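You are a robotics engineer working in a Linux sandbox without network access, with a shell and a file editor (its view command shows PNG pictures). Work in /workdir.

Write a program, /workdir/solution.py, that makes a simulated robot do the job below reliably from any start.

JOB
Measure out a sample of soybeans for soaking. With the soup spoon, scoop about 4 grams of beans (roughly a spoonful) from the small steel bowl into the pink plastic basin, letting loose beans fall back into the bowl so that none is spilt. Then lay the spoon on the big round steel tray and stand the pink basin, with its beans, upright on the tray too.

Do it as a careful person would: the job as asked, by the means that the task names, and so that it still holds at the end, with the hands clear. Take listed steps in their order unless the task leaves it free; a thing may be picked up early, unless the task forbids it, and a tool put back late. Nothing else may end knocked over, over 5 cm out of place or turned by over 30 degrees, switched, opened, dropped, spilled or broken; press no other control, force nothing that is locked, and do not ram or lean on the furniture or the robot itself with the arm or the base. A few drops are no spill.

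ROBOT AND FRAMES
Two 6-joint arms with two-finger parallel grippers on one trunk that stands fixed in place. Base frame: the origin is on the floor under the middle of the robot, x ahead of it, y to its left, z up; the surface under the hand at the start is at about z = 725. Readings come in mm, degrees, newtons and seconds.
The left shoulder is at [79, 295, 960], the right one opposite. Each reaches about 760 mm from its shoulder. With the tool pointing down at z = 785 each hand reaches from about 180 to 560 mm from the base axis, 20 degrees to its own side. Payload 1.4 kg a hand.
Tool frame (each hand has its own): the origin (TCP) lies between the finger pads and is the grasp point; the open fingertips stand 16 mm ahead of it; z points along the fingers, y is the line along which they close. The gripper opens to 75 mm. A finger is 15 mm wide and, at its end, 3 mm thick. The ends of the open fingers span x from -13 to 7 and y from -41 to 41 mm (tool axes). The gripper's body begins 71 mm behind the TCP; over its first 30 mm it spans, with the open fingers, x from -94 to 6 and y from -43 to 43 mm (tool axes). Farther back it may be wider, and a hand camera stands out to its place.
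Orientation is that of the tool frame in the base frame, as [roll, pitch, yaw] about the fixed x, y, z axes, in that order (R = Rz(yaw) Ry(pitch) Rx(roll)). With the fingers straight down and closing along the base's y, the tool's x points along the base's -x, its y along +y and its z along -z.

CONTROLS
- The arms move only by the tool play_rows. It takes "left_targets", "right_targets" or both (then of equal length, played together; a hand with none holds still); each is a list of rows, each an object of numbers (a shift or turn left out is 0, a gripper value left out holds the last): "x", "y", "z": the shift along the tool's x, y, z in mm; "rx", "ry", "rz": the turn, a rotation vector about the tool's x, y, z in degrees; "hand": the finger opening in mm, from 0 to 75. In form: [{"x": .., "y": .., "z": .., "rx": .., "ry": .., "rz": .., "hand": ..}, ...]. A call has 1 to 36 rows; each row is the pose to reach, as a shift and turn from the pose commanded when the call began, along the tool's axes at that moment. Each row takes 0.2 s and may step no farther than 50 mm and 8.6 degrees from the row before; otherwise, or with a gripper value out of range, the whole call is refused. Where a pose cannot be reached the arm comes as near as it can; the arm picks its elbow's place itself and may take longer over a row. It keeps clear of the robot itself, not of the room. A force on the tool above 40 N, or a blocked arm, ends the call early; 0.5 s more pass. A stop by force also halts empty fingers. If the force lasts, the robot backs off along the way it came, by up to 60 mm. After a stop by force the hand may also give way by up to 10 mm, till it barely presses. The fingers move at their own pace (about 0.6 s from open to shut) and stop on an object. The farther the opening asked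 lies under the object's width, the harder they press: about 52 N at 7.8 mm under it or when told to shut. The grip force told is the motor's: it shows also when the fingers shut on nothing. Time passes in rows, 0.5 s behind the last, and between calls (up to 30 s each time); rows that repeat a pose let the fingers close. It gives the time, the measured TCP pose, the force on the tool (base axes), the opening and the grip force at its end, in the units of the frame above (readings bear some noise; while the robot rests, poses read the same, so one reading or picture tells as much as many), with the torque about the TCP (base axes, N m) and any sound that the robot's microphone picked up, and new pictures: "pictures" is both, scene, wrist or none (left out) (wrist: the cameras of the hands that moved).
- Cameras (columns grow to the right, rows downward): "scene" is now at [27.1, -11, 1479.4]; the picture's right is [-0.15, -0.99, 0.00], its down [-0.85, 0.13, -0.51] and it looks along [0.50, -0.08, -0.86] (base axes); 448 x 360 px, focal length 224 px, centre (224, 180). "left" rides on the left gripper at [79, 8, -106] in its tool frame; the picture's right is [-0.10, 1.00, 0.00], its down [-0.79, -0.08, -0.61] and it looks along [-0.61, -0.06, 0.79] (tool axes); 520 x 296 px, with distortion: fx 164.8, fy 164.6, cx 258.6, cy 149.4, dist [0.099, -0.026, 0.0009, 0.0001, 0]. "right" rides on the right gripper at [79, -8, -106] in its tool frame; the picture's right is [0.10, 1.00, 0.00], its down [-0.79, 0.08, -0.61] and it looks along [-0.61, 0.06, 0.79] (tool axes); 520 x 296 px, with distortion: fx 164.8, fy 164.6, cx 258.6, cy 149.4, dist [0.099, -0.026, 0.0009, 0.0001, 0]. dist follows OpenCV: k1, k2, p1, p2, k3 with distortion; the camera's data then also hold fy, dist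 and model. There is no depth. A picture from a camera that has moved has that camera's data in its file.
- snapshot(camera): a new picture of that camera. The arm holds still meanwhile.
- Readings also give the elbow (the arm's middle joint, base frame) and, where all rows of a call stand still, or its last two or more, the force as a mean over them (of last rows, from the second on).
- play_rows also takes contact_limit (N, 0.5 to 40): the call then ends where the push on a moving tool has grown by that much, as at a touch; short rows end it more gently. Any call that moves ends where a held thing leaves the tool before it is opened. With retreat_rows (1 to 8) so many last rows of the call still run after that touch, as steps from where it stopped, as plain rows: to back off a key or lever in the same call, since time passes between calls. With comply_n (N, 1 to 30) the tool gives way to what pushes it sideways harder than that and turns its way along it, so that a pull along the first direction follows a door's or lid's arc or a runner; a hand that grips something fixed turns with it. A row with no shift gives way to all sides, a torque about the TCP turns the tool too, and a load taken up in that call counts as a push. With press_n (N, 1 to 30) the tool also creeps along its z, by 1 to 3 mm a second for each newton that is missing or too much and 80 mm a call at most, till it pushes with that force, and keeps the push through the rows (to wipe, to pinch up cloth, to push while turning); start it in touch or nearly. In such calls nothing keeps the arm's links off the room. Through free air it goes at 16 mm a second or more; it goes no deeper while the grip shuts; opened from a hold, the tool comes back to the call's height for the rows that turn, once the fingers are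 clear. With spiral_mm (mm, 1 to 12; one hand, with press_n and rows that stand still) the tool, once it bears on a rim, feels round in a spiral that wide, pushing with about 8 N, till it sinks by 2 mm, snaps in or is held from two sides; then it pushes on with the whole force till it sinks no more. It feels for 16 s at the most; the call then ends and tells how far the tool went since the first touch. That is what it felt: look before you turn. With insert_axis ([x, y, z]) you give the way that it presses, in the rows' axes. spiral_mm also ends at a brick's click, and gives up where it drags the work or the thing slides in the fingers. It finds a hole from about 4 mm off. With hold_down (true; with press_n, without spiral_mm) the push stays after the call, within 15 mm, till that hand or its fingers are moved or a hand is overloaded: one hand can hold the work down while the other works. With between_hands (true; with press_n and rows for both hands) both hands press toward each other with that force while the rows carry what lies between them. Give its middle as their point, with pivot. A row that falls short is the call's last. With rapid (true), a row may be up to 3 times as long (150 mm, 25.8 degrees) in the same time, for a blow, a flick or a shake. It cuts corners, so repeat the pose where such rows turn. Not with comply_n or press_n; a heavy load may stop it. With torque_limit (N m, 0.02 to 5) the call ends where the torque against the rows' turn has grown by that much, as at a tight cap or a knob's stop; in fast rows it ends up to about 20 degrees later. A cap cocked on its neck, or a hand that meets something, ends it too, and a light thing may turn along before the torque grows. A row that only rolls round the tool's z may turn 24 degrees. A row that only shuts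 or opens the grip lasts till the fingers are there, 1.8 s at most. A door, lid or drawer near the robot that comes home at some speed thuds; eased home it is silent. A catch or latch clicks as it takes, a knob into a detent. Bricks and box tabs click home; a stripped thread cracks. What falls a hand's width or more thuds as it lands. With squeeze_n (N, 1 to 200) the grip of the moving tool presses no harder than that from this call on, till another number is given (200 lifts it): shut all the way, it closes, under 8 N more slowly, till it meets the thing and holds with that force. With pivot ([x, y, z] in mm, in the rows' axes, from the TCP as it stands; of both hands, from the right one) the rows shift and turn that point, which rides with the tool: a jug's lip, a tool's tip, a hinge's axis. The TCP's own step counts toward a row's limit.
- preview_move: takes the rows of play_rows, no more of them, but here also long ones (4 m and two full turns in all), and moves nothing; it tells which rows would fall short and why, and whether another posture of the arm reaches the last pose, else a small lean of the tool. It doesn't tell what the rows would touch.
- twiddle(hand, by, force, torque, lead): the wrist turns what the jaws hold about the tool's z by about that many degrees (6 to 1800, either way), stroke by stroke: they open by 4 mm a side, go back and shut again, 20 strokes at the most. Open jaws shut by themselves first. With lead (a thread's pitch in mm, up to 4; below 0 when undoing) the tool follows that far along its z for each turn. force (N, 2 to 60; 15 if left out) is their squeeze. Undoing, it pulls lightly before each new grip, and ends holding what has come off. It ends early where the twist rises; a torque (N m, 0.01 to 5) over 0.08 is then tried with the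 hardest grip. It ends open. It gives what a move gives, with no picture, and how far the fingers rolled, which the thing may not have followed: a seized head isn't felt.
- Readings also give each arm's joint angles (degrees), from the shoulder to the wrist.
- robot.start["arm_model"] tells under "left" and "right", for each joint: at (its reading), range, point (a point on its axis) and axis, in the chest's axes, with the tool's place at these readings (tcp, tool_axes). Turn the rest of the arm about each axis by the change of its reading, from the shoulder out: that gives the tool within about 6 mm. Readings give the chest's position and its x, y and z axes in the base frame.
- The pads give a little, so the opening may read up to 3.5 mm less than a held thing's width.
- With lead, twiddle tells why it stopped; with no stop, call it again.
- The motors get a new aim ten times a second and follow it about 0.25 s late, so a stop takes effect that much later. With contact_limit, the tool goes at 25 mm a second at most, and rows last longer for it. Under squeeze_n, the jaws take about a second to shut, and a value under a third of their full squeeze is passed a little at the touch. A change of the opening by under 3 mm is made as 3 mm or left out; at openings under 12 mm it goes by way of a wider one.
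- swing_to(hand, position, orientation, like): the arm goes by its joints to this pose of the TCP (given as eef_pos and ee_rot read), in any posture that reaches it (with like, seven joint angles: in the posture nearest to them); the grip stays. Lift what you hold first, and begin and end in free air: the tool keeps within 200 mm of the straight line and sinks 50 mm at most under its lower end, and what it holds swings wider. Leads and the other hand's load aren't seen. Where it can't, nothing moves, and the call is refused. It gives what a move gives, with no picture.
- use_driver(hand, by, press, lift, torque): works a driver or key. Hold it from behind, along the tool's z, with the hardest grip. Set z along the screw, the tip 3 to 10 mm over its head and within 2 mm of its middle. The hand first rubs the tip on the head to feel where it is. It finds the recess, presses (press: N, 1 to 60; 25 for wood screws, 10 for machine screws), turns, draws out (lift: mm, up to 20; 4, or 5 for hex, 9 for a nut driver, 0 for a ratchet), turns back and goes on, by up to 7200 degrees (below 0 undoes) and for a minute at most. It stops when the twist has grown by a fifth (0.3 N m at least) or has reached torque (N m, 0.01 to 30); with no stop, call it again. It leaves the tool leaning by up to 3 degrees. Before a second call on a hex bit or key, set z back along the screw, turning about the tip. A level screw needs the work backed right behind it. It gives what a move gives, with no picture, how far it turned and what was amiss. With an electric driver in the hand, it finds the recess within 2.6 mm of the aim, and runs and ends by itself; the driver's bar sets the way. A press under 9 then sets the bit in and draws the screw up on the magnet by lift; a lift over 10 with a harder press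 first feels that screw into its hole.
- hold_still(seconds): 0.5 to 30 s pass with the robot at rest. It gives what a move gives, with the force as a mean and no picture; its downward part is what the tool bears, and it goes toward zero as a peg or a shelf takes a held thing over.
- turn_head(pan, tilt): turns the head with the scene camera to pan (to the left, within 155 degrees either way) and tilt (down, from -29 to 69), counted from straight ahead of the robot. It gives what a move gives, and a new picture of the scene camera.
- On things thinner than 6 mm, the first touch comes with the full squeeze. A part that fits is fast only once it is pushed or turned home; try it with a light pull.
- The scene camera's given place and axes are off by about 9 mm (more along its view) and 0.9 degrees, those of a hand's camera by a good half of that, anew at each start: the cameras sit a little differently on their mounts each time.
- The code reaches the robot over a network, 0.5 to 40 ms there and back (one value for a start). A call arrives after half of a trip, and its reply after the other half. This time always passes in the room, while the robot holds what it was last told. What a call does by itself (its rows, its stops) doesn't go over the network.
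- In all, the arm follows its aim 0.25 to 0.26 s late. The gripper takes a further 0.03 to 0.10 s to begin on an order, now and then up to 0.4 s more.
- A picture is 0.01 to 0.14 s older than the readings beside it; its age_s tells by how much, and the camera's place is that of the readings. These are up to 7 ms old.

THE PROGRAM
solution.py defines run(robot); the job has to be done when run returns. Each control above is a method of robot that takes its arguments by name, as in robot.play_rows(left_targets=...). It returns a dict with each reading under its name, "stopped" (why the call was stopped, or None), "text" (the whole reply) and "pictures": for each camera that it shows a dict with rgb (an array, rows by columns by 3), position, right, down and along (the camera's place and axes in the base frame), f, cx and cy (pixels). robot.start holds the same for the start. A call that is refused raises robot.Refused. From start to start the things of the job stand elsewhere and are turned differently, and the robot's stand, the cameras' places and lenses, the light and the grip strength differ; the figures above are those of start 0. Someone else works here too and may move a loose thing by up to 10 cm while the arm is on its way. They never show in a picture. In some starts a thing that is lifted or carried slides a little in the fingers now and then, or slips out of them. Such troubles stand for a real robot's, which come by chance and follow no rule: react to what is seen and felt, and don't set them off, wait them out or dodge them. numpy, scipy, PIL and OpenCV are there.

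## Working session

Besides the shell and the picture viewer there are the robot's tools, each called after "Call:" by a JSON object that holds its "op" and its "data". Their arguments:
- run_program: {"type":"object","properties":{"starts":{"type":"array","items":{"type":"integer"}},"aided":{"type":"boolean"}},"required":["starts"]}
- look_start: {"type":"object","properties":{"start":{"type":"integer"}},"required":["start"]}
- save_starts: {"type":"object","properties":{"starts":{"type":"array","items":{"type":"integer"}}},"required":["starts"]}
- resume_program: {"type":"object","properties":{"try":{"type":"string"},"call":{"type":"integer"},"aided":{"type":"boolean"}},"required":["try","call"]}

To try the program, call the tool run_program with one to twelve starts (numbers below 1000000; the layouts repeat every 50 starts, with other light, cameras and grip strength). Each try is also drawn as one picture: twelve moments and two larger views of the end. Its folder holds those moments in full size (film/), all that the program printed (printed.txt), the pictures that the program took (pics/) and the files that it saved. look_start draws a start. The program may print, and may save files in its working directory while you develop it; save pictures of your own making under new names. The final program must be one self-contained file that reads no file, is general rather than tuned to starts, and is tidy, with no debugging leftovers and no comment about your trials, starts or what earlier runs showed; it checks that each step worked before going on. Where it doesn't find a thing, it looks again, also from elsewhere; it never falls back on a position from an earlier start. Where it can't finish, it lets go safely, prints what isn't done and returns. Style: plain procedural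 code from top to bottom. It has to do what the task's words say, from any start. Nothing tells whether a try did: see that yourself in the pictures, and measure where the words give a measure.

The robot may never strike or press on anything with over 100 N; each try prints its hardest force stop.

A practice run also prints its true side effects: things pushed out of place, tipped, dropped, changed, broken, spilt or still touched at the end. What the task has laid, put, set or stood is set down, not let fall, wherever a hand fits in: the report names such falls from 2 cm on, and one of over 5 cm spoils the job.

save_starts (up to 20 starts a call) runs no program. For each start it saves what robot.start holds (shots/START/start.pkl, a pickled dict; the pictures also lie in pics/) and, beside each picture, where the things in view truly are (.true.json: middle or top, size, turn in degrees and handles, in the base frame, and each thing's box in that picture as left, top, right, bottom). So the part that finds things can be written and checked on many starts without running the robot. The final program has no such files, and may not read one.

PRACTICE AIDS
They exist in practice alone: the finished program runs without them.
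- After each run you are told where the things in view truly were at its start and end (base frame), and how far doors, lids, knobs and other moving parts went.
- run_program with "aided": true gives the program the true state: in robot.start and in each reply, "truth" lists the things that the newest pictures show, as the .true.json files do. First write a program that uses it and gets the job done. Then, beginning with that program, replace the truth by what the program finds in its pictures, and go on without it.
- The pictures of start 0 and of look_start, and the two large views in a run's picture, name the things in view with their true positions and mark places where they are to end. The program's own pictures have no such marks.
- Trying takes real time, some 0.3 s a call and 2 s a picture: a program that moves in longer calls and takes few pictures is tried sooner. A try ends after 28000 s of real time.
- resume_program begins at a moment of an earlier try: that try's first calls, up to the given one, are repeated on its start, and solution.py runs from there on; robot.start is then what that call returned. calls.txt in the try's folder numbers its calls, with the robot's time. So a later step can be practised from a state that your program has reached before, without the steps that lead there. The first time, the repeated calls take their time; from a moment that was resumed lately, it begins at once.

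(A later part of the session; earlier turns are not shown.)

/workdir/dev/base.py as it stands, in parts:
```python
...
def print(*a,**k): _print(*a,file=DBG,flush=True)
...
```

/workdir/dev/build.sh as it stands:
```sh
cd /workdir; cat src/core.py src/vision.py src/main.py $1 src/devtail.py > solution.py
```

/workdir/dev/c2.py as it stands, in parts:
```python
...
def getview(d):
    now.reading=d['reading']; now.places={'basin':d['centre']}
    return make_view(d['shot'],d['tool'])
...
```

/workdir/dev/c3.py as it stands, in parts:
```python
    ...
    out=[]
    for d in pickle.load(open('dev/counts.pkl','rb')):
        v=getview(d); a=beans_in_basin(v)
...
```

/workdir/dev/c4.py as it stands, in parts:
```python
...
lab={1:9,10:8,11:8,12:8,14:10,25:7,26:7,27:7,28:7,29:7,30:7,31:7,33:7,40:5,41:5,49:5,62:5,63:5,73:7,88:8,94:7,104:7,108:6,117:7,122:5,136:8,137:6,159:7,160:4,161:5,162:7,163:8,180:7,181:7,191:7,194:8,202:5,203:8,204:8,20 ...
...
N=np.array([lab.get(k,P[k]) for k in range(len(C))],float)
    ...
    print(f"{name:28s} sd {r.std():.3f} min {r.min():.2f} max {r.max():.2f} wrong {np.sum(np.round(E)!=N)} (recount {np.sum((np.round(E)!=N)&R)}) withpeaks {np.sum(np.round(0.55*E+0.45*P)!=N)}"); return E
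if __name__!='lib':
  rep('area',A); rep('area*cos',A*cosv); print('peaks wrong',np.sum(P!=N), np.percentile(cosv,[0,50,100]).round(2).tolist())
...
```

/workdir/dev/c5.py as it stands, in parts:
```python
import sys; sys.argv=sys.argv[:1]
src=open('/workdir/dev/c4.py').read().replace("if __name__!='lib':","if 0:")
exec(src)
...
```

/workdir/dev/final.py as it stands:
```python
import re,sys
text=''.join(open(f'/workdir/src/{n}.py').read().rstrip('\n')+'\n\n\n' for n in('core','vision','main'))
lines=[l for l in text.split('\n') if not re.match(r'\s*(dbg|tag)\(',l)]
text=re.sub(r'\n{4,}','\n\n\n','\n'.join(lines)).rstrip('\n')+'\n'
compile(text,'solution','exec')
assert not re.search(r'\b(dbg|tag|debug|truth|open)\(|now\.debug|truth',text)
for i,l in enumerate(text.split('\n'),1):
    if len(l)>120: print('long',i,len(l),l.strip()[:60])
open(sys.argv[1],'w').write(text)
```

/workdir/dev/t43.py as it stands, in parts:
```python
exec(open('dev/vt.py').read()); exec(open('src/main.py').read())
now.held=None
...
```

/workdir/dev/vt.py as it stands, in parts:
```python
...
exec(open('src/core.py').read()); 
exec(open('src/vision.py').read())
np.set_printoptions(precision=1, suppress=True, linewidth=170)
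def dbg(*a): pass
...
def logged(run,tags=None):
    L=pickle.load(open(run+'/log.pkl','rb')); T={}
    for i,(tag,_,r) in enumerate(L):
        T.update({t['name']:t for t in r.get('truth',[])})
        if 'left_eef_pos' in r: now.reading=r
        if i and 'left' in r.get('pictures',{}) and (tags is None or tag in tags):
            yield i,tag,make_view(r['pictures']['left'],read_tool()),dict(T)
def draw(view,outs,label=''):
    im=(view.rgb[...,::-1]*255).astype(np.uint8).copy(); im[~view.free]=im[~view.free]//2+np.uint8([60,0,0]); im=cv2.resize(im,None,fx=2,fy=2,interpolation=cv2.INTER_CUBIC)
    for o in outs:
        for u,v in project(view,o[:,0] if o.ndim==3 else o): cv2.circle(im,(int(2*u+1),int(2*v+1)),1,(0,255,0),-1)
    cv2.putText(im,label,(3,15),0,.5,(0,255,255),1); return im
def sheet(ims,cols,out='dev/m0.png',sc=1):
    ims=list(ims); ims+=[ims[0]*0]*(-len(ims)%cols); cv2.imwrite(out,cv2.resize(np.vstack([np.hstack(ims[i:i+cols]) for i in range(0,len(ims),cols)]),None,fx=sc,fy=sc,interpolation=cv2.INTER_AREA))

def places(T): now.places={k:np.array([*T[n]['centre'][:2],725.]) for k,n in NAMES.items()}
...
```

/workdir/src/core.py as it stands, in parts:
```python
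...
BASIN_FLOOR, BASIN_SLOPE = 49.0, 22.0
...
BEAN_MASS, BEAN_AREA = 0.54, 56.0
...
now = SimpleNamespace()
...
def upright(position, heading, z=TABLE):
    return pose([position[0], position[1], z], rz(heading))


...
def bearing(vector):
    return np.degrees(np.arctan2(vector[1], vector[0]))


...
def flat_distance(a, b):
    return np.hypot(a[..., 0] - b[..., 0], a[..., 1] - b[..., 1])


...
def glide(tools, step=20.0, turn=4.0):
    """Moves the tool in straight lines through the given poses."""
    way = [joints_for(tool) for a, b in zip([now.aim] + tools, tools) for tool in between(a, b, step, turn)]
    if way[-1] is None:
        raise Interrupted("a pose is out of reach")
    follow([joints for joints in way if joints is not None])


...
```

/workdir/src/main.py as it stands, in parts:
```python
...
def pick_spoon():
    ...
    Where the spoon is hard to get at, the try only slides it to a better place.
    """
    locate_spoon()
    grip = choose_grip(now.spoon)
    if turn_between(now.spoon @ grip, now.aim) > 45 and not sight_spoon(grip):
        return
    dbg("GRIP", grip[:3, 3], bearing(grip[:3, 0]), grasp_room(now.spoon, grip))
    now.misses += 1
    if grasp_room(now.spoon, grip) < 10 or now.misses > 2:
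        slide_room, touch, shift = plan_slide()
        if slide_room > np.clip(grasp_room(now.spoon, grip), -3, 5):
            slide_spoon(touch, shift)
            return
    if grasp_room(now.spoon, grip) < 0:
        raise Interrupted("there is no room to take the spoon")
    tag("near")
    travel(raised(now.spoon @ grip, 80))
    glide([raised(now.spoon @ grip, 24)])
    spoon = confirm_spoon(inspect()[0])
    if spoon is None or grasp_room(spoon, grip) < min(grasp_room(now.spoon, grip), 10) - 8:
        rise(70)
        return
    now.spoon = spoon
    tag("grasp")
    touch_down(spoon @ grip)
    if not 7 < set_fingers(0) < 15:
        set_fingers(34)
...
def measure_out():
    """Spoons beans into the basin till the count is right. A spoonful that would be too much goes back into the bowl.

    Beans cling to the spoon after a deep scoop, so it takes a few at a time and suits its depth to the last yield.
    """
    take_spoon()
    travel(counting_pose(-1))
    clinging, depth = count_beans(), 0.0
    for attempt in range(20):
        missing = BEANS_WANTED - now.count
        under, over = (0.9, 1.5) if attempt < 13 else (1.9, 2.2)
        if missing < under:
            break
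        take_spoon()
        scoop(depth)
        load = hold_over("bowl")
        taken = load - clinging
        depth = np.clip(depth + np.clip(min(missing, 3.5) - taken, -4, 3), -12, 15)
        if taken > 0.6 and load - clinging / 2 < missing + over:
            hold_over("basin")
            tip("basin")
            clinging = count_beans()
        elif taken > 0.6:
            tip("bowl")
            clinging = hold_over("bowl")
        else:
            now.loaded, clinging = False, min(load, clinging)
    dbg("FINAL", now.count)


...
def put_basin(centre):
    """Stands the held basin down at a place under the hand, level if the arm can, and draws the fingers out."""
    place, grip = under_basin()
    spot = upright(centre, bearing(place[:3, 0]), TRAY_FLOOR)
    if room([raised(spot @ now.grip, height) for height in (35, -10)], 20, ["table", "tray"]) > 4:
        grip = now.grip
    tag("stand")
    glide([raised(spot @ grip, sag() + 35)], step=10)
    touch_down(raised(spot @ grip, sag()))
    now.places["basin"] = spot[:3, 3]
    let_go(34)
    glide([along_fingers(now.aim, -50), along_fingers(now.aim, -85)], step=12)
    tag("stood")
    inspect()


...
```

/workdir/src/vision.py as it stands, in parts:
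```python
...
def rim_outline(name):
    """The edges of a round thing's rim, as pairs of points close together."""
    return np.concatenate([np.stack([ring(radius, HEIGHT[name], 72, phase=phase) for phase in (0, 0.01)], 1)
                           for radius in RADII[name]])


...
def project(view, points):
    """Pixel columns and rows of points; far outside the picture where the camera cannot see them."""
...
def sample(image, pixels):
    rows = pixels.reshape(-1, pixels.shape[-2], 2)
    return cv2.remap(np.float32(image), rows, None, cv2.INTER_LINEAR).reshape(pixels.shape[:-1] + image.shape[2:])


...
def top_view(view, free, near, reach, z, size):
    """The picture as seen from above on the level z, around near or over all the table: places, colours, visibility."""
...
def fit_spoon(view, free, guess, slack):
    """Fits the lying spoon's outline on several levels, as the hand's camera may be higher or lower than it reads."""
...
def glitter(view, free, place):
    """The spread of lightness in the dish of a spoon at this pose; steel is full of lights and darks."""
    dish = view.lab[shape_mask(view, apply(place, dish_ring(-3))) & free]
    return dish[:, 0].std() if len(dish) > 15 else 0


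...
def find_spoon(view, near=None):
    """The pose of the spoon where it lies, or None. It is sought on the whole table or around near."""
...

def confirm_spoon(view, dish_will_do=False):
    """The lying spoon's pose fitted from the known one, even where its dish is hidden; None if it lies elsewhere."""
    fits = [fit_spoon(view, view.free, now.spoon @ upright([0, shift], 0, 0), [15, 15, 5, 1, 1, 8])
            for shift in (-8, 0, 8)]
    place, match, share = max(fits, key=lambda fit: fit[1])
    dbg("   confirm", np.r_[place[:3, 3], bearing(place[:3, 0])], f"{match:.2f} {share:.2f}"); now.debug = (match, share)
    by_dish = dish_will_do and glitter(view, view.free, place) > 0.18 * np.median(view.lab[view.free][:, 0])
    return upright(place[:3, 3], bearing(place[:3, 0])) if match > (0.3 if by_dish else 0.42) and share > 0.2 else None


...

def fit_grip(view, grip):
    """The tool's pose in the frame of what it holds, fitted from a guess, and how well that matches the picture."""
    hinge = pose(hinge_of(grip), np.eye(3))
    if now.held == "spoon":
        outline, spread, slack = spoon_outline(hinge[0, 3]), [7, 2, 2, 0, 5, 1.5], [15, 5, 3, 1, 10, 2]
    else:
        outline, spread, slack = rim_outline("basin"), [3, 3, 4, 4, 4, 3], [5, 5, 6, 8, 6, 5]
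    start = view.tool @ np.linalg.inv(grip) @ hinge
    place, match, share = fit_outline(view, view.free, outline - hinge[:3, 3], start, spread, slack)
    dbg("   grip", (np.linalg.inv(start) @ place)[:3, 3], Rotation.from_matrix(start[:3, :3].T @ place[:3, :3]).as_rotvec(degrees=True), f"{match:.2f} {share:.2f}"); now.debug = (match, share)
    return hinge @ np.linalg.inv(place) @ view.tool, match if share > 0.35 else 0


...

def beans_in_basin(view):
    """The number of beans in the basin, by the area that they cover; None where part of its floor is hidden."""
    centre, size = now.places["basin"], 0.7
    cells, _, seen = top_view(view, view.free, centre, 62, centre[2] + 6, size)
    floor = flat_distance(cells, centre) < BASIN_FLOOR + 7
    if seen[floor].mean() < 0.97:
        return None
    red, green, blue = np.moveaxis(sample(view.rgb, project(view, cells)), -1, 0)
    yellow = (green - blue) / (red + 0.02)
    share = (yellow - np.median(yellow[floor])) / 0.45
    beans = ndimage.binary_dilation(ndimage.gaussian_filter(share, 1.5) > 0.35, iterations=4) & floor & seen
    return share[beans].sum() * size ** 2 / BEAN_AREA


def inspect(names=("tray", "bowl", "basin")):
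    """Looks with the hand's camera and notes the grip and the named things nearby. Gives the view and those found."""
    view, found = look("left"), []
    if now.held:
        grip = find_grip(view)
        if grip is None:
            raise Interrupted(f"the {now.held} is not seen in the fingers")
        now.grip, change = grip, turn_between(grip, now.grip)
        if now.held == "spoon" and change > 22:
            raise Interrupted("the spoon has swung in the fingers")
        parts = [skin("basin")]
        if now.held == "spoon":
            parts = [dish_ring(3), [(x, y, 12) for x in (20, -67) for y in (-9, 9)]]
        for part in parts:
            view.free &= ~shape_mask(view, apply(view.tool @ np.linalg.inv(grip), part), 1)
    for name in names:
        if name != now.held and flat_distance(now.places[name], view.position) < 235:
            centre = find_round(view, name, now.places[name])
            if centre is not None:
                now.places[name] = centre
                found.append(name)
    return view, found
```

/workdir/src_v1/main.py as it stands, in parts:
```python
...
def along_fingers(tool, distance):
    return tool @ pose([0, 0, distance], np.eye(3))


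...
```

```bash
cd /workdir && grep -A16 "^\[132\]" runs/037_start445/dbg.txt | cut -c1-150; cat > dev/t47.py <<'E'
exec(open('/workdir/dev/vt.py').read())
run='runs/037_start445'; L=pickle.load(open(run+'/log.pkl','rb')); ims=[]
for i in range(130,139):
    for t in L[i][2].get('truth',[]):
        if t['name']=='plastic basin': print(i,t)
for i,tag,v,T in logged(run):
    if i in(131,138,143,145): ims.append(draw(v,[rim_outline('basin')+L[i+1][1]['basin']],f'{i} {tag}'))
sheet(ims,2,sc=0.75)
E
python3 -W ignore dev/t47.py
```

```text
[132] play_rows stand t=257.0 p=[374.6, -185.6, 816.7] F=[3.6, -3.8, -1.2] w=9.7
   want [ 375.9 -189.5  825.2] off [-1.3  3.9 -8.5]
[133] play_rows stand t=257.9 p=[374.2, -187.9, 809.6] F=[-1.5, 2.7, 2.8] w=9.7
   want [ 375.9 -189.5  810.2] off [-1.7  1.6 -0.6]
[134] play_rows stand t=259.2 p=[374.7, -188.2, 799.2] F=[-1.6, 3.0, 3.3] w=9.7
   want [ 375.9 -189.5  796.2] off [-1.2  1.3  3. ]
[135] play_rows stand t=260.1 p=[378.5, -194.3, 797.2] F=[-1.0, 2.2, 1.6] w=9.7
   want [ 375.9 -189.5  789.2] off [ 2.6 -4.8  8. ]
[136] play_rows stand t=261.4 p=[378.2, -192.7, 793.5] F=[0.4, 0.8, 2.0] w=33.6
[137] play_rows stand t=263.5 p=[346.2, -151.6, 856.6] F=[4.4, -6.7, -0.8] w=33.6
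   want [ 346.7 -153.3  860.3] off [-0.5  1.7 -3.7]
[138] snapshot stood t=None p=None F=None w=None
   round tray [ 370.6 -209.3  723.5] 0.12 0.32 0.44
   round basin [ 507.9 -294.7  731.8] 0.37 0.52 0.81
RECOVER there is no room to take the basin
[139] play_rows recover t=264.8 p=[346.6, -152.7, 888.2] F=[-0.5, 1.3, -3.4] w=33.6
   want [ 346.7 -153.3  890.3] off [-0.1  0.6 -2.1]
130 {'name': 'plastic basin', 'centre': [427.0, -208.0, 806.0], 'size': [140.0, 140.0, 51.0], 'yaw': 17.0, 'tilt': 18, 'foot_top_z': [753.0, 860.0]}
131 {'name': 'plastic basin', 'centre': [427.0, -209.0, 806.0], 'size': [140.0, 140.0, 51.0], 'yaw': 17.0, 'tilt': 18, 'foot_top_z': [753.0, 860.0]}
132 {'name': 'plastic basin', 'centre': [424.0, -206.0, 775.0], 'size': [140.0, 140.0, 51.0], 'yaw': 15.0, 'tilt': 8, 'foot_top_z': [737.0, 813.0]}
133 {'name': 'plastic basin', 'centre': [425.0, -208.0, 770.0], 'size': [140.0, 140.0, 51.0], 'yaw': 15.0, 'tilt': 7, 'foot_top_z': [733.0, 807.0]}
134 {'name': 'plastic basin', 'centre': [425.0, -209.0, 760.0], 'size': [140.0, 140.0, 51.0], 'yaw': 15.0, 'tilt': 7, 'foot_top_z': [724.0, 796.0]}
135 {'name': 'plastic basin', 'centre': [430.0, -216.0, 759.0], 'size': [140.0, 140.0, 51.0], 'yaw': 15.0, 'tilt': 5, 'foot_top_z': [725.0, 792.0]}
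136 {'name': 'plastic basin', 'centre': [429.0, -215.0, 755.0], 'size': [140.0, 140.0, 51.0], 'yaw': 15.0, 'tilt': 0, 'foot_top_z': [729.0, 780.0]}
137 {'name': 'plastic basin', 'centre': [427.0, -213.0, 755.0], 'size': [140.0, 140.0, 51.0], 'yaw': 15.0, 'tilt': 0, 'foot_top_z': [729.0, 780.0]}
138 {'name': 'plastic basin', 'centre': [427.0, -213.0, 755.0], 'size': [140.0, 140.0, 51.0], 'yaw': 15.0, 'tilt': 0, 'foot_top_z': [729.0, 780.0]}
```

View /workdir/dev/m0.png

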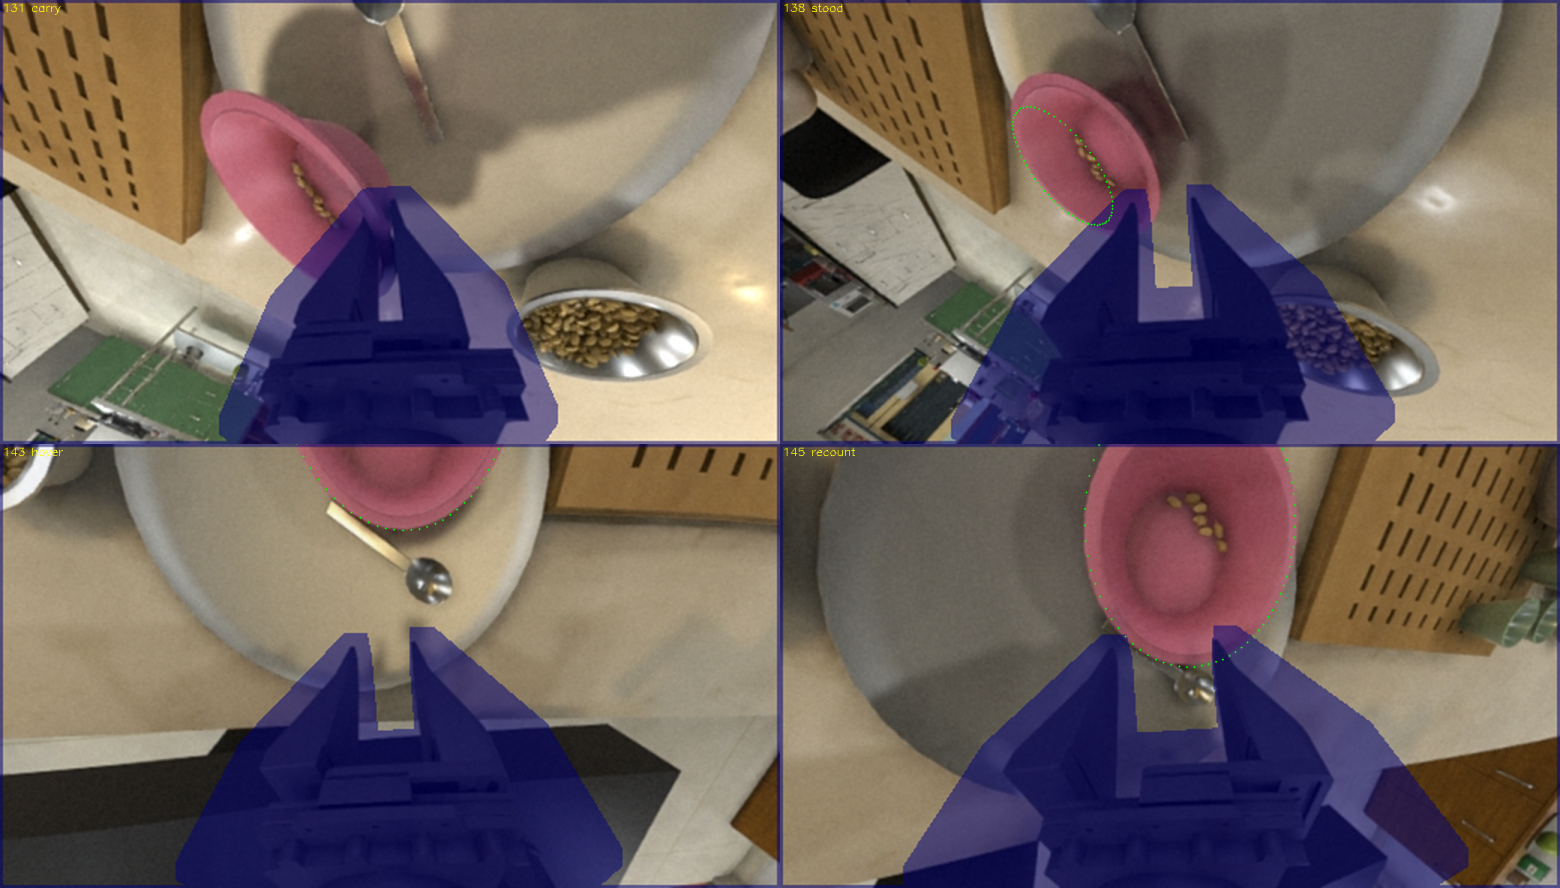

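```bash
cd /workdir && awk '/^SPOT/{exit} {print}' runs/037_start431/dbg.txt | grep -v "want\|round" | cut -c1-130; python3 - <<'E'
import pickle,numpy as np
L=pickle.load(open('/workdir/runs/037_start431/log.pkl','rb')); last=None
for i,(tag,_,r) in enumerate(L[:60]):
    for t in r.get('truth',[]):
        if t['name']=='soup spoon' and (t['centre'],t['yaw'])!=last: last=(t['centre'],t['yaw']); print(i,tag,last)
E
```

```text
[1] swing_to  t=1.6 p=[341.2, 196.6, 932.6] F=[0.2, -0.5, 0.0] w=75.0
[2] swing_to  t=3.0 p=[250.0, 479.5, 959.0] F=[-0.5, -1.9, -1.6] w=75.0
[3] play_rows survey t=3.7 p=[249.5, 479.6, 958.9] F=[-2.8, -3.1, -1.3] w=75.0
[4] snapshot survey t=None p=None F=None w=None
[5] play_rows survey t=5.0 p=[250.2, 479.8, 959.4] F=[-1.4, -1.4, -0.3] w=75.0
[6] snapshot survey t=None p=None F=None w=None
   spoon [293.3 144.5 725.    7.5] 0.45
[7] play_rows hover t=9.1 p=[348.2, 150.2, 859.7] F=[-2.2, 1.8, 0.0] w=34.4
[8] snapshot hover t=None p=None F=None w=None
   spoon [261.3 150.7 726.3   7. ] 0.55
GRIP [-10.    0.   18.5] 180.0 21.382593394790888
[9] play_rows near t=11.7 p=[251.6, 150.2, 823.2] F=[4.9, -1.0, -1.9] w=34.4
[10] play_rows near t=12.8 p=[249.1, 150.8, 767.7] F=[-0.2, 0.6, 1.0] w=34.4
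[11] snapshot near t=None p=None F=None w=None
   confirm [231.7 162.3 755.3   1. ] 0.11 0.56
[12] play_rows near t=15.1 p=[251.8, 149.9, 836.9] F=[1.2, 0.1, -2.6] w=34.4
[13] play_rows hover t=16.1 p=[315.5, 159.4, 857.3] F=[-8.2, 1.4, 0.8] w=34.4
[14] snapshot hover t=None p=None F=None w=None
   spoon [296.6  85.3 727.9 -11.7] 0.51
[15] play_rows hover t=18.6 p=[330.9, 77.6, 866.0] F=[-7.5, 4.8, -0.1] w=34.4
[16] snapshot hover t=None p=None F=None w=None
   spoon None 0.35
   confirm [302.5  81.3 723.8 -11.2] 0.35 0.99
GRIP [-30.    0.   18.5] 180.0 36.7853529581013
[17] play_rows near t=21.9 p=[273.0, 87.9, 822.9] F=[2.6, -1.7, 1.3] w=34.4
[18] play_rows near t=23.1 p=[272.1, 88.8, 766.9] F=[1.0, 0.1, 1.7] w=34.4
[19] snapshot near t=None p=None F=None w=None
   confirm [307.7  77.8 711.3 -10.5] 0.42 0.60
[20] play_rows near t=25.4 p=[272.8, 87.3, 835.9] F=[-0.3, 0.6, -2.9] w=34.4
[21] play_rows hover t=30.6 p=[262.3, 60.8, 862.4] F=[-1.3, 1.6, 1.4] w=34.4
[22] snapshot hover t=None p=None F=None w=None
   spoon [319.5  67.6 730.8 -11.3] 0.46
[23] play_rows hover t=36.8 p=[352.2, 61.3, 865.7] F=[-5.9, 3.9, -1.2] w=34.4
[24] snapshot hover t=None p=None F=None w=None
   spoon None 0.35
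   confirm [303.6  81.5 722.4 -10.7] 0.38 1.00
GRIP [-30.    0.   17.5] 180.0 21.68402967960418
SLIDE 25.0 [50.  86.6  0. ] [41.5 -0.   0. ]
[25] play_rows slide t=43.7 p=[344.4, 75.6, 819.8] F=[3.7, -3.6, -0.7] w=0.0
[26] snapshot slide t=None p=None F=None w=None
   spoon [320.7  75.6 725.  -12.7] 0.45
[27] play_rows slide t=46.3 p=[363.6, 66.2, 786.7] F=[-6.3, 5.1, 2.2] w=0.0
[28] play_rows slide t=47.4 p=[362.0, 69.3, 760.2] F=[1.2, -0.8, 1.7] w=0.0
[29] play_rows slide t=48.8 p=[363.5, 68.6, 751.4] F=[-0.8, 1.6, 5.0] w=0.0
[30] play_rows slide t=49.5 p=[363.9, 69.1, 752.8] F=[-2.2, 2.0, 2.6] w=0.0
[31] play_rows slide t=52.1 p=[410.4, 156.3, 746.6] F=[0.4, -0.5, -2.0] w=0.0
[32] play_rows slide t=53.4 p=[412.3, 155.6, 827.2] F=[-2.0, -0.5, -1.8] w=0.0
[33] play_rows hover t=57.6 p=[334.2, 170.6, 865.3] F=[3.2, -2.4, -0.8] w=34.0
[34] snapshot hover t=None p=None F=None w=None
   spoon None 0.35
   confirm [369.  151.7 725.3 -14.5] 0.03 1.00
[35] play_rows survey t=62.3 p=[248.6, 480.5, 959.1] F=[-3.9, -3.2, -1.6] w=34.0
[36] snapshot survey t=None p=None F=None w=None
   spoon [336.2  99.  725.  -22.9] 0.58
[37] play_rows hover t=65.8 p=[303.0, 113.8, 866.5] F=[4.1, -2.6, 0.4] w=34.0
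[38] snapshot hover t=None p=None F=None w=None
   spoon [312.8 105.5 723.4 -25.9] 0.52
GRIP [-30.    0.   17.5] 180.0 32.22820609777691
[39] play_rows near t=68.6 p=[286.3, 119.3, 822.5] F=[-3.2, 2.3, -0.2] w=34.0
[40] play_rows near t=69.7 p=[284.9, 118.6, 763.8] F=[-3.0, 0.9, 2.5] w=34.0
[41] snapshot near t=None p=None F=None w=None
   confirm [310.2 104.5 720.1 -26.8] 0.50 0.59
[42] play_rows grasp t=71.4 p=[284.0, 118.1, 762.1] F=[2.8, -0.9, -1.2] w=34.0
[43] play_rows grasp t=72.7 p=[281.6, 118.6, 746.9] F=[-1.7, 0.0, 1.1] w=34.0
[44] play_rows grasp t=73.7 p=[283.6, 117.9, 742.7] F=[-2.9, 2.3, 2.1] w=34.0
[45] play_rows grasp t=74.6 p=[283.2, 117.7, 742.2] F=[-2.4, 1.6, 8.0] w=34.0
[46] play_rows grasp t=76.0 p=[284.4, 119.1, 741.9] F=[0.5, 1.0, 8.4] w=11.0
[47] play_rows grasp t=77.5 p=[283.9, 118.7, 823.3] F=[-0.2, 0.6, -2.4] w=11.0
[48] snapshot lifted t=None p=None F=None w=None
[49] play_rows lay t=80.6 p=[320.9, 129.5, 820.4] F=[0.9, -0.4, -0.7] w=11.0
[50] play_rows lay t=82.4 p=[320.7, 131.8, 760.9] F=[-1.6, -0.1, 1.4] w=11.0
[51] play_rows lay t=83.7 p=[320.3, 129.8, 746.7] F=[0.6, -0.7, 0.9] w=11.0
[52] play_rows lay t=84.7 p=[323.3, 129.1, 744.1] F=[-4.4, 2.6, 3.7] w=11.0
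[53] play_rows lay t=85.6 p=[323.3, 129.1, 743.4] F=[-1.7, 0.8, 9.7] w=11.0
[54] play_rows lay t=87.4 p=[322.4, 129.7, 744.5] F=[-1.4, 1.9, 1.0] w=30.0
[55] play_rows lay t=88.8 p=[323.5, 129.7, 814.3] F=[1.7, -2.4, -2.7] w=30.0
0 start ([269.0, 145.0, 731.0], 98.0)
10 near ([302.0, 85.0, 731.0], 81.0)
11 near ([302.0, 84.0, 731.0], 81.0)
12 near ([307.0, 76.0, 731.0], 80.0)
29 slide ([311.0, 82.0, 748.0], 82.0)
30 slide ([309.0, 81.0, 745.0], 79.0)
31 slide ([312.0, 101.0, 731.0], 65.0)
46 grasp ([315.0, 107.0, 732.0], 63.0)
47 grasp ([315.0, 106.0, 812.0], 63.0)
49 lay ([313.0, 101.0, 808.0], -15.0)
50 lay ([313.0, 103.0, 749.0], -15.0)
51 lay ([313.0, 102.0, 735.0], -15.0)
52 lay ([315.0, 101.0, 732.0], -15.0)
54 lay ([315.0, 101.0, 731.0], -15.0)
```

```bash
cd /workdir && cat > dev/t48.py <<'E'
exec(open('/workdir/dev/vt.py').read())
run=sys.argv[1]; ims=[]; want=[int(a) for a in sys.argv[2:]]
for i,tag,v,T in logged(run):
    if i in want: ims.append(draw(v,[],f'{i} {tag}'))
sheet(ims,2,sc=0.75)
E
python3 -W ignore dev/t48.py runs/037_start431 14 16 19 24 26 38
```

```text
(no output)
```

View /workdir/dev/m0.png

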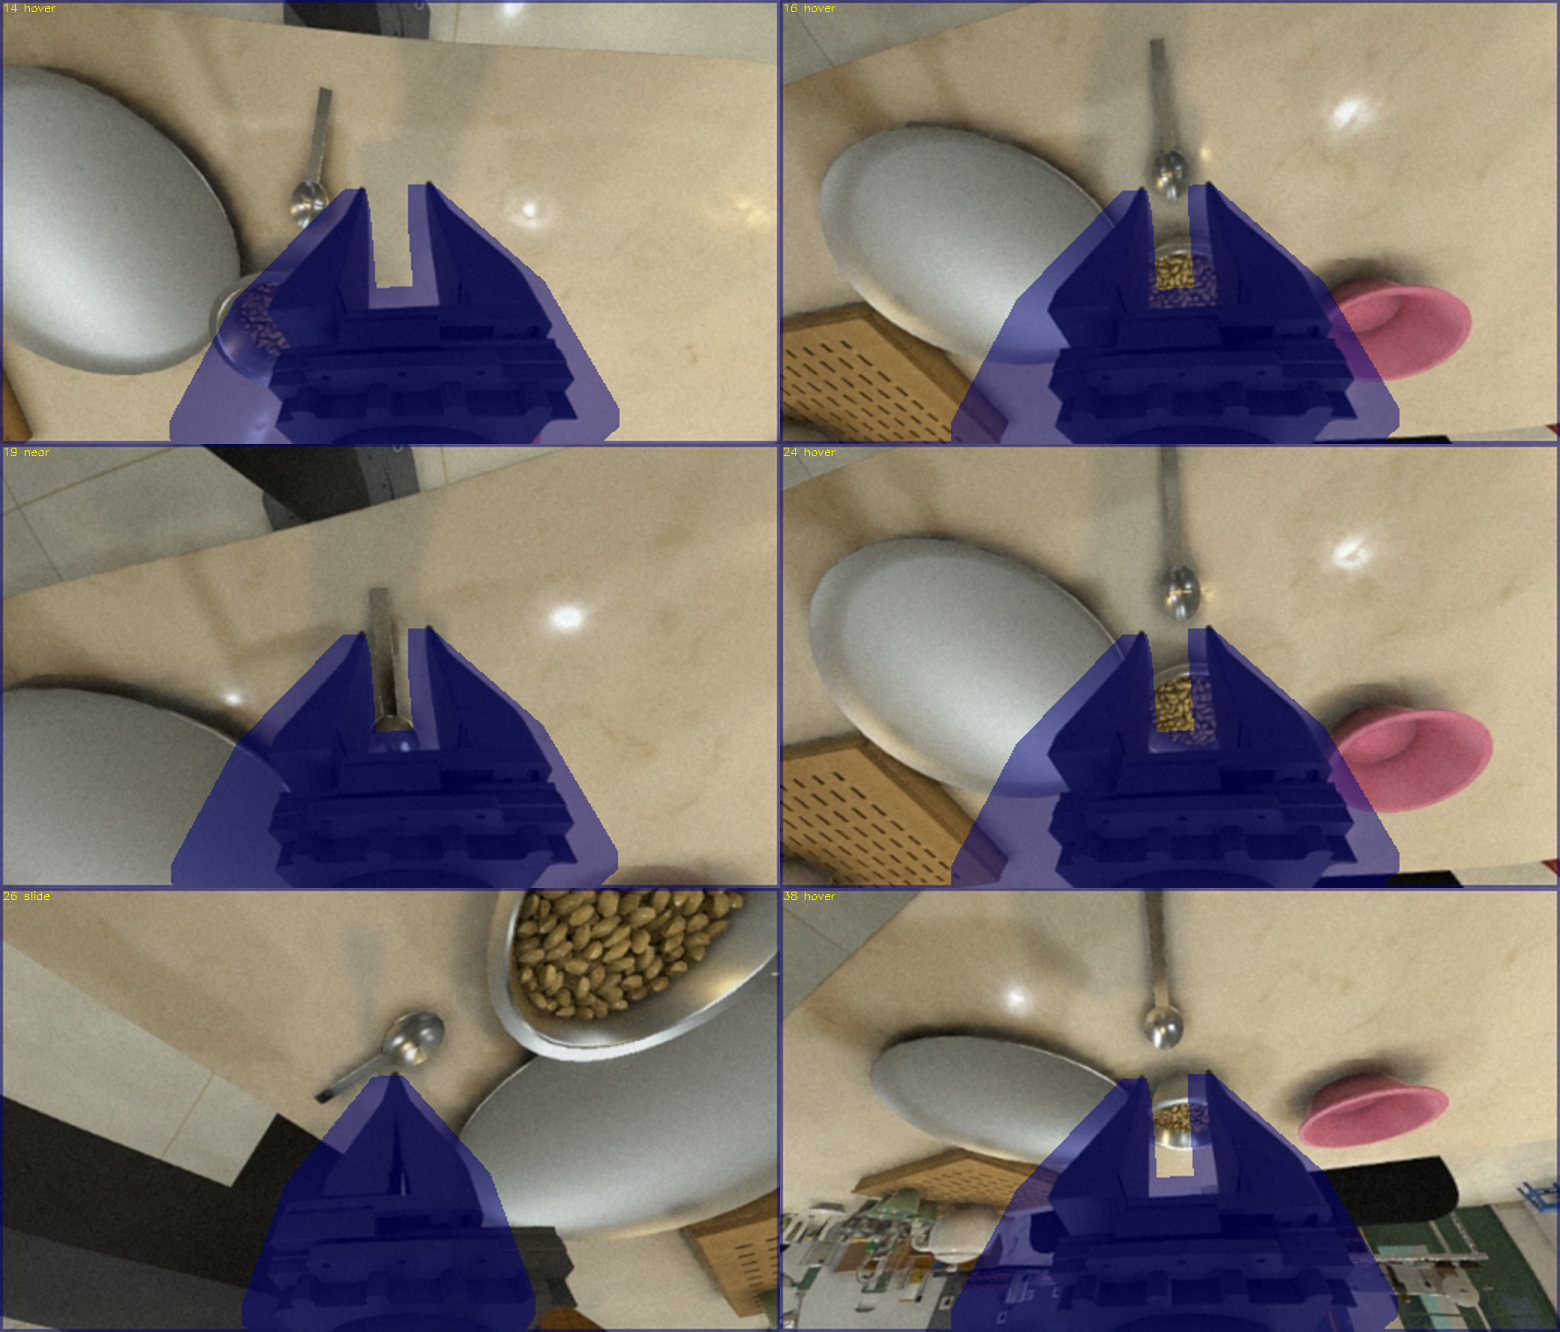

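```bash
cd /workdir && cat > dev/t49.py <<'E'
exec(open('/workdir/dev/vt.py').read())
import re
rows=[]
for run in sorted(glob.glob('runs/03[0124567]_*')):
    L=pickle.load(open(run+'/log.pkl','rb')); last=0; tag=''
    for l in open(run+'/dbg.txt').read().split('\n'):
        m=re.match(r'\[(\d+)\] \w+ (\w*)',l)
        if m: last=int(m.group(1)); tag=m.group(2)
        if l.startswith('   confirm'):
            n=[float(x) for x in re.findall(r'-?\d+\.\d*',l)]
            T={t['name']:t for t in L[last][2].get('truth',[])}
            s=T.get('soup spoon')
            if s is None: e=(999,999)
            else: e=(np.hypot(n[0]-s['centre'][0],n[1]-s['centre'][1]),(n[3]-s['yaw']+90+180)%360-180)
            rows.append((n[4],n[5],*e,tag,run[5:],last))
print(len(rows))
for r in sorted(rows):
    if r[0]<0.5: print('%.2f share %.2f err %.0f ang %.0f %s %s %d'%r)
E
python3 -W ignore dev/t49.py | awk 'NR==1 || $1>0.17'
```

```text
443
0.18 share 0.93 err 65 ang 5 near 037_start444 11
0.18 share 1.00 err 67 ang -2 hover 037_start444 14
0.19 share 0.65 err 19 ang -20 near 034_start341 79
0.19 share 0.68 err 36 ang 4 near 034_start341 67
0.21 share 0.32 err 94 ang 34 near 031_start212 11
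0.21 share 0.51 err 68 ang -19 near 035_start331 20
0.21 share 0.91 err 33 ang 6 near 030_start132 30
0.21 share 1.00 err 164 ang -104 hover 034_start340 70
0.21 share 1.00 err 469 ang -112 hover 030_start146 148
0.22 share 0.67 err 57 ang -3 near 034_start345 11
0.22 share 0.70 err 34 ang 2 near 034_start341 61
0.23 share 0.49 err 73 ang 17 near 032_start213 11
0.23 share 0.68 err 19 ang 8 near 034_start341 73
0.23 share 0.75 err 15 ang -1 near 034_start341 55
0.24 share 0.25 err 50 ang -7 near 030_start128 33
0.25 share 0.90 err 54 ang 1 near 034_start336 11
0.26 share 0.83 err 202 ang 127 hover 030_start146 152
0.27 share 0.72 err 14 ang -1 near 034_start341 97
0.27 share 0.75 err 17 ang -1 near 034_start341 115
0.27 share 0.79 err 14 ang -2 near 034_start341 133
0.27 share 0.80 err 11 ang -3 hover 036_start341 148
0.27 share 0.98 err 8 ang 20 hover 036_start326 97
0.28 share 0.71 err 13 ang -0 near 034_start341 109
0.28 share 0.72 err 16 ang 0 near 034_start341 85
0.28 share 0.74 err 26 ang -7 near 036_start345 113
0.28 share 0.79 err 47 ang 0 hover 031_start204 14
0.31 share 0.71 err 18 ang -0 near 034_start341 121
0.31 share 1.00 err 36 ang 3 hover 032_start213 187
0.32 share 1.00 err 16 ang -5 slide 036_start341 167
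0.32 share 1.00 err 23 ang 11 hover 030_start146 144
0.32 share 1.00 err 196 ang -148 hover 036_start305 50
0.33 share 0.56 err 15 ang 11 near 034_start341 103
0.33 share 0.77 err 19 ang -1 near 034_start341 91
0.33 share 0.94 err 23 ang 4 slide 035_start345 186
0.35 share 0.23 err 44 ang -11 near 034_start339 11
0.35 share 0.75 err 50 ang -3 near 031_start204 11
0.35 share 0.99 err 7 ang -1 hover 037_start431 16
0.35 share 1.00 err 89 ang 174 hover 034_start341 45
0.36 share 1.00 err 16 ang 0 hover 037_start431 212
0.37 share 0.42 err 49 ang 2 near 035_start341 11
0.37 share 0.60 err 13 ang 11 near 034_start341 127
0.37 share 0.69 err 9 ang -1 near 035_start345 176
0.37 share 1.00 err 14 ang -11 hover 035_start341 242
0.37 share 1.00 err 18 ang 2 hover 031_start208 91
0.38 share 0.83 err 10 ang 3 near 035_start335 170
0.38 share 0.96 err 72 ang 180 hover 035_start345 218
0.38 share 1.00 err 1 ang -0 near 035_start340 30
0.38 share 1.00 err 6 ang -1 hover 037_start431 24
0.39 share 0.72 err 17 ang -2 near 036_start345 153
0.39 share 1.00 err 12 ang -3 hover 034_start341 52
0.40 share 0.70 err 12 ang 0 near 035_start345 203
0.40 share 0.85 err 7 ang 7 hover 030_start146 127
0.40 share 0.94 err 8 ang -0 hover 036_start345 150
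0.40 share 0.98 err 4 ang 2 hover 035_start345 94
0.40 share 1.00 err 14 ang 0 hover 035_start345 153
0.40 share 1.00 err 14 ang 0 hover 035_start345 163
0.40 share 1.00 err 17 ang -6 slide 035_start344 208
0.40 share 1.00 err 27 ang 4 hover 032_start204 171
0.41 share 1.00 err 4 ang 0 hover 035_start345 179
0.41 share 1.00 err 6 ang 0 hover 034_start340 127
0.41 share 1.00 err 10 ang 1 near 036_start326 261
0.41 share 1.00 err 14 ang 1 hover 031_start208 63
0.41 share 1.00 err 26 ang 0 hover 036_start345 156
0.42 share 0.45 err 64 ang 14 near 031_start200 24
0.42 share 0.60 err 2 ang -0 near 037_start431 19
0.42 share 1.00 err 2 ang -1 near 035_start340 36
0.42 share 1.00 err 9 ang -0 hover 035_start340 229
0.42 share 1.00 err 10 ang 1 near 036_start326 267
0.42 share 1.00 err 16 ang -0 hover 035_start345 158
0.43 share 0.59 err 54 ang -1 near 031_start208 11
0.43 share 0.70 err 10 ang 2 near 035_start345 225
0.43 share 0.84 err 8 ang 3 near 035_start335 205
0.43 share 0.99 err 9 ang -7 hover 031_start212 204
0.43 share 1.00 err 9 ang -2 hover 036_start345 8
0.44 share 0.57 err 3 ang -1 near 034_start331 17
0.44 share 0.92 err 8 ang -179 slide 036_start326 152
0.44 share 1.00 err 10 ang -2 hover 030_start132 150
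0.44 share 1.00 err 10 ang 1 near 036_start326 222
0.44 share 1.00 err 13 ang 0 hover 035_start345 173
0.44 share 1.00 err 14 ang 0 hover 036_start326 77
0.44 share 1.00 err 15 ang 1 hover 036_start326 258
0.44 share 1.00 err 27 ang 4 hover 030_start147 175
0.44 share 1.00 err 99 ang 172 slide 035_start341 229
0.45 share 0.31 err 19 ang -5 near 031_start205 11
0.45 share 0.96 err 80 ang 136 hover 034_start339 104
0.45 share 1.00 err 5 ang -1 hover 031_start211 16
0.45 share 1.00 err 17 ang -3 hover 037_start439 147
0.46 share 0.50 err 19 ang -3 near 032_start204 11
0.46 share 0.83 err 9 ang 3 near 035_start335 187
0.46 share 1.00 err 85 ang 137 hover 034_start339 64
0.47 share 0.68 err 7 ang 1 near 035_start345 209
0.47 share 0.73 err 12 ang 179 near 036_start326 203
0.47 share 0.75 err 3 ang -0 near 034_start345 64
0.47 share 0.78 err 14 ang -1 near 036_start345 185
0.47 share 0.79 err 2 ang 1 near 034_start337 30
0.47 share 0.84 err 13 ang -180 near 036_start326 183
0.47 share 1.00 err 11 ang -1 near 035_start341 269
0.47 share 1.00 err 84 ang 136 hover 034_start339 89
0.48 share 0.23 err 29 ang -5 near 037_start405 28
0.48 share 0.50 err 4 ang -4 near 037_start405 11
0.48 share 0.72 err 3 ang -1 near 036_start345 11
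0.48 share 0.74 err 24 ang 7 hover 035_start345 184
0.48 share 0.76 err 3 ang -3 near 036_start344 259
0.48 share 0.98 err 84 ang 136 hover 034_start339 69
0.48 share 1.00 err 83 ang 135 hover 034_start339 99
0.49 share 0.30 err 19 ang -3 near 035_start339 22
0.49 share 0.58 err 8 ang -2 near 034_start345 19
0.49 share 0.70 err 5 ang -2 near 035_start345 38
0.49 share 0.83 err 19 ang -2 slide 035_start341 216
0.49 share 1.00 err 1 ang 0 near 035_start340 183
```

```bash
cd /workdir && cp -r src src_v5 && python3 - <<'E'
s=open('src/vision.py').read()
old=s[s.index('def confirm_spoon'):s.index('def fit_grip')]
new='''def confirm_spoon(view, least, least_with_dish):
    """The lying spoon's pose fitted from the known one, even where its dish is hidden; None if it lies elsewhere.

    The outline has to match by least, or by least_with_dish where the dish glitters at its place.
    """
    fits = [fit_spoon(view, view.free, now.spoon @ upright([0, shift], 0, 0), [15, 15, 5, 1, 1, 8])
            for shift in (-8, 0, 8)]
    place, match, share = max(fits, key=lambda fit: fit[1])
    dbg("   confirm", np.r_[place[:3, 3], bearing(place[:3, 0])], f"{match:.2f} {share:.2f}"); now.debug = (match, share)
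    if glitter(view, view.free, place) > 0.18 * np.median(view.lab[view.free][:, 0]):
        least = least_with_dish
    return upright(place[:3, 3], bearing(place[:3, 0])) if match > least and share > 0.2 else None


def spoon_nearby(view):
    """The lying spoon's pose in a view of its supposed place, or None."""
    spoon = find_spoon(view, now.spoon[:3, 3])
    return confirm_spoon(view, 0.42, 0.3) if spoon is None else spoon


'''
new='''def confirm_spoon(view, least, dish_will_do=False):
    """The lying spoon's pose fitted from the known one, even where its dish is hidden.

    Gives None where the outline matches by less than least, unless the glitter of the dish will do to make up for it.
    """
    fits = [fit_spoon(view, view.free, now.spoon @ upright([0, shift], 0, 0), [15, 15, 5, 1, 1, 8])
            for shift in (-8, 0, 8)]
    place, match, share = max(fits, key=lambda fit: fit[1])
    dbg("   confirm", np.r_[place[:3, 3], bearing(place[:3, 0])], f"{match:.2f} {share:.2f}"); now.debug = (match, share)
    if dish_will_do and glitter(view, view.free, place) > 0.18 * np.median(view.lab[view.free][:, 0]):
        match += 0.12
    return upright(place[:3, 3], bearing(place[:3, 0])) if match > least and share > 0.2 else None


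def spoon_nearby(view):
    """The lying spoon's pose in a view of its supposed place, or None."""
    spoon = find_spoon(view, now.spoon[:3, 3])
    return confirm_spoon(view, 0.42, dish_will_do=True) if spoon is None else spoon


'''
s=s.replace(old,new)
old=s[s.index('def beans_in_basin'):s.index('def inspect')]
new='''def beans_in_basin(view):
    """The number of beans in the basin, by their area and their bright middles; None if part of its floor is hidden."""
    centre, size = now.places["basin"], 0.7
    cells, _, seen = top_view(view, view.free, centre, 62, centre[2] + 6, size)
    floor = flat_distance(cells, centre) < BASIN_FLOOR + 7
    if seen[floor].mean() < 0.97:
        return None
    red, green, blue = np.moveaxis(sample(view.rgb, project(view, cells)), -1, 0)
    yellow = (green - blue) / (red + 0.02)
    share = (yellow - np.median(yellow[floor])) / 0.45
    smooth = ndimage.gaussian_filter(share, 1.5)
    beans = ndimage.binary_dilation(smooth > 0.35, iterations=4) & floor & seen
    shine = ndimage.gaussian_filter(share * green, 1.15) - ndimage.gaussian_filter(share * green, 5)
    highest = cv2.dilate(shine, cv2.getStructuringElement(cv2.MORPH_ELLIPSE, (13, 13)))
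    middles = beans & (smooth > 0.5) & (shine == highest)
    dbg("   beans", f"{share[beans].sum() * size ** 2 / BEAN_AREA:.1f}", middles.sum())
    return round(0.55 * share[beans].sum() * size ** 2 / BEAN_AREA + 0.45 * middles.sum())


'''
s=s.replace(old,new)
open('src/vision.py','w').write(s)
s=open('src/main.py').read()
s=s.replace('now.misses > 2:','now.misses > 3:')
s=s.replace('spoon = confirm_spoon(inspect()[0])','spoon = confirm_spoon(inspect()[0], 0.42 if now.misses == 1 else 0.35)')
s=s.replace('''    glide([along_fingers(now.aim, -50), along_fingers(now.aim, -85)], step=12)
    tag("stood")
    inspect()
''','''    glide([along_fingers(now.aim, -50), along_fingers(now.aim, -85)], step=12)
''')
s=s.replace('(0.9, 1.5) if attempt < 13 else (1.9, 2.2)','(1, 1.3) if attempt < 13 else (2, 2.2)')
open('src/main.py','w').write(s)
E
cat > dev/c6.py <<'E'
import sys; sys.argv=sys.argv[:1]
exec(open('/workdir/dev/c4.py').read().replace("if __name__!='lib':","if 0:"))
true={(c['run'],c['i']):N[k] for k,c in enumerate(C)}
bad=0;n=0;z=0
for d in pickle.load(open('dev/counts.pkl','rb')):
    a=beans_in_basin(getview(d)); t=true.get((d['run'],d['i']))
    if t is None:
        if a and a<11: print('?',d['run'],d['i'],a)
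        z+=a==0; continue
    n+=1
    if a!=t: bad+=1; print(d['run'],d['i'],d['kind'],a,t,type(a))
print(bad,n,z)
E
python3 -W ignore dev/c6.py
```

```text
032_start203 210 RECOUNT 8 7.0 <class 'int'>
037_start436 123 RECOUNT 8 7.0 <class 'int'>
037_start444 132 RECOUNT 9 8.0 <class 'int'>
037_start445 145 RECOUNT 8 7.0 <class 'int'>
4 221 52
```

```bash
cd /workdir && sh dev/build.sh && python3 dev/final.py /tmp/final.py && timeout 500 python3 -W ignore dev/dry3.py 3 7 2>&1 | tail -4
```

```text
  File "solution", line 895, in pick_spoon
TypeError: <lambda>() takes 1 positional argument but 2 were given

7 8s cpu0 (44, 'near') relay 0 st  (0, 0) (0, 0) tray  pinch  h  [] ["EXC TypeError('<lambda>() takes 1 positional argument but 2 were given')"]
```

```bash
cd /workdir && grep -n "confirm_spoon" dev/dry3.py | cut -c1-200; sed -i "s/confirm_spoon'\]=lambda \([a-z_]*\):/confirm_spoon']=lambda \1,*a,**k:/; s/confirm_spoon=lambda \([a-z_]*\):/confirm_spoon=lambda \1,*a,**k:/" dev/dry3.py; grep -n "confirm_spoon" dev/dry3.py | cut -c1-200; timeout 500 python3 -W ignore dev/dry3.py 3 7 2>&1 | tail -4
```

```text
53:      find_spoon=lambda v,near=None:g['upright'](W['spoon'][:3,3]+noise(12 if near is None else 3),g['bearing'](W['spoon'][:3,0])+noise(2)[0]),find_grip=lambda v:now.grip,confirm_spoon=lambda v,**k
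53:      find_spoon=lambda v,near=None:g['upright'](W['spoon'][:3,3]+noise(12 if near is None else 3),g['bearing'](W['spoon'][:3,0])+noise(2)[0]),find_grip=lambda v:now.grip,confirm_spoon=lambda v,**k
  File "solution", line 895, in pick_spoon
TypeError: <lambda>() takes 1 positional argument but 2 were given

7 8s cpu0 (44, 'near') relay 0 st  (0, 0) (0, 0) tray  pinch  h  [] ["EXC TypeError('<lambda>() takes 1 positional argument but 2 were given')"]
```

```bash
cd /workdir && sed -i "s/confirm_spoon=lambda v,\*\*k/confirm_spoon=lambda v,*a,**k/" dev/dry3.py; timeout 500 python3 -W ignore dev/dry3.py 3 7 2>&1 | tail -4
```

```text
3 158s cpu5 (21, 'scoop') relay 0 st  70 -5 -0.5 ([20, 70, 0], [120, 140, 0]) ([20, 70, 0], [120, 140, 0]) tray  19. pinch  0 1 0 20 h  779.0 [] []
7 171s cpu4 (21, 'scoop') relay 1 st  70 -5 -0.5 ([20, 70, 0], [120, 140, 0]) ([20, 60, -10], [120, 130, 0]) tray  25. pinch  0 1 0 20 h  779.0 [] []
```

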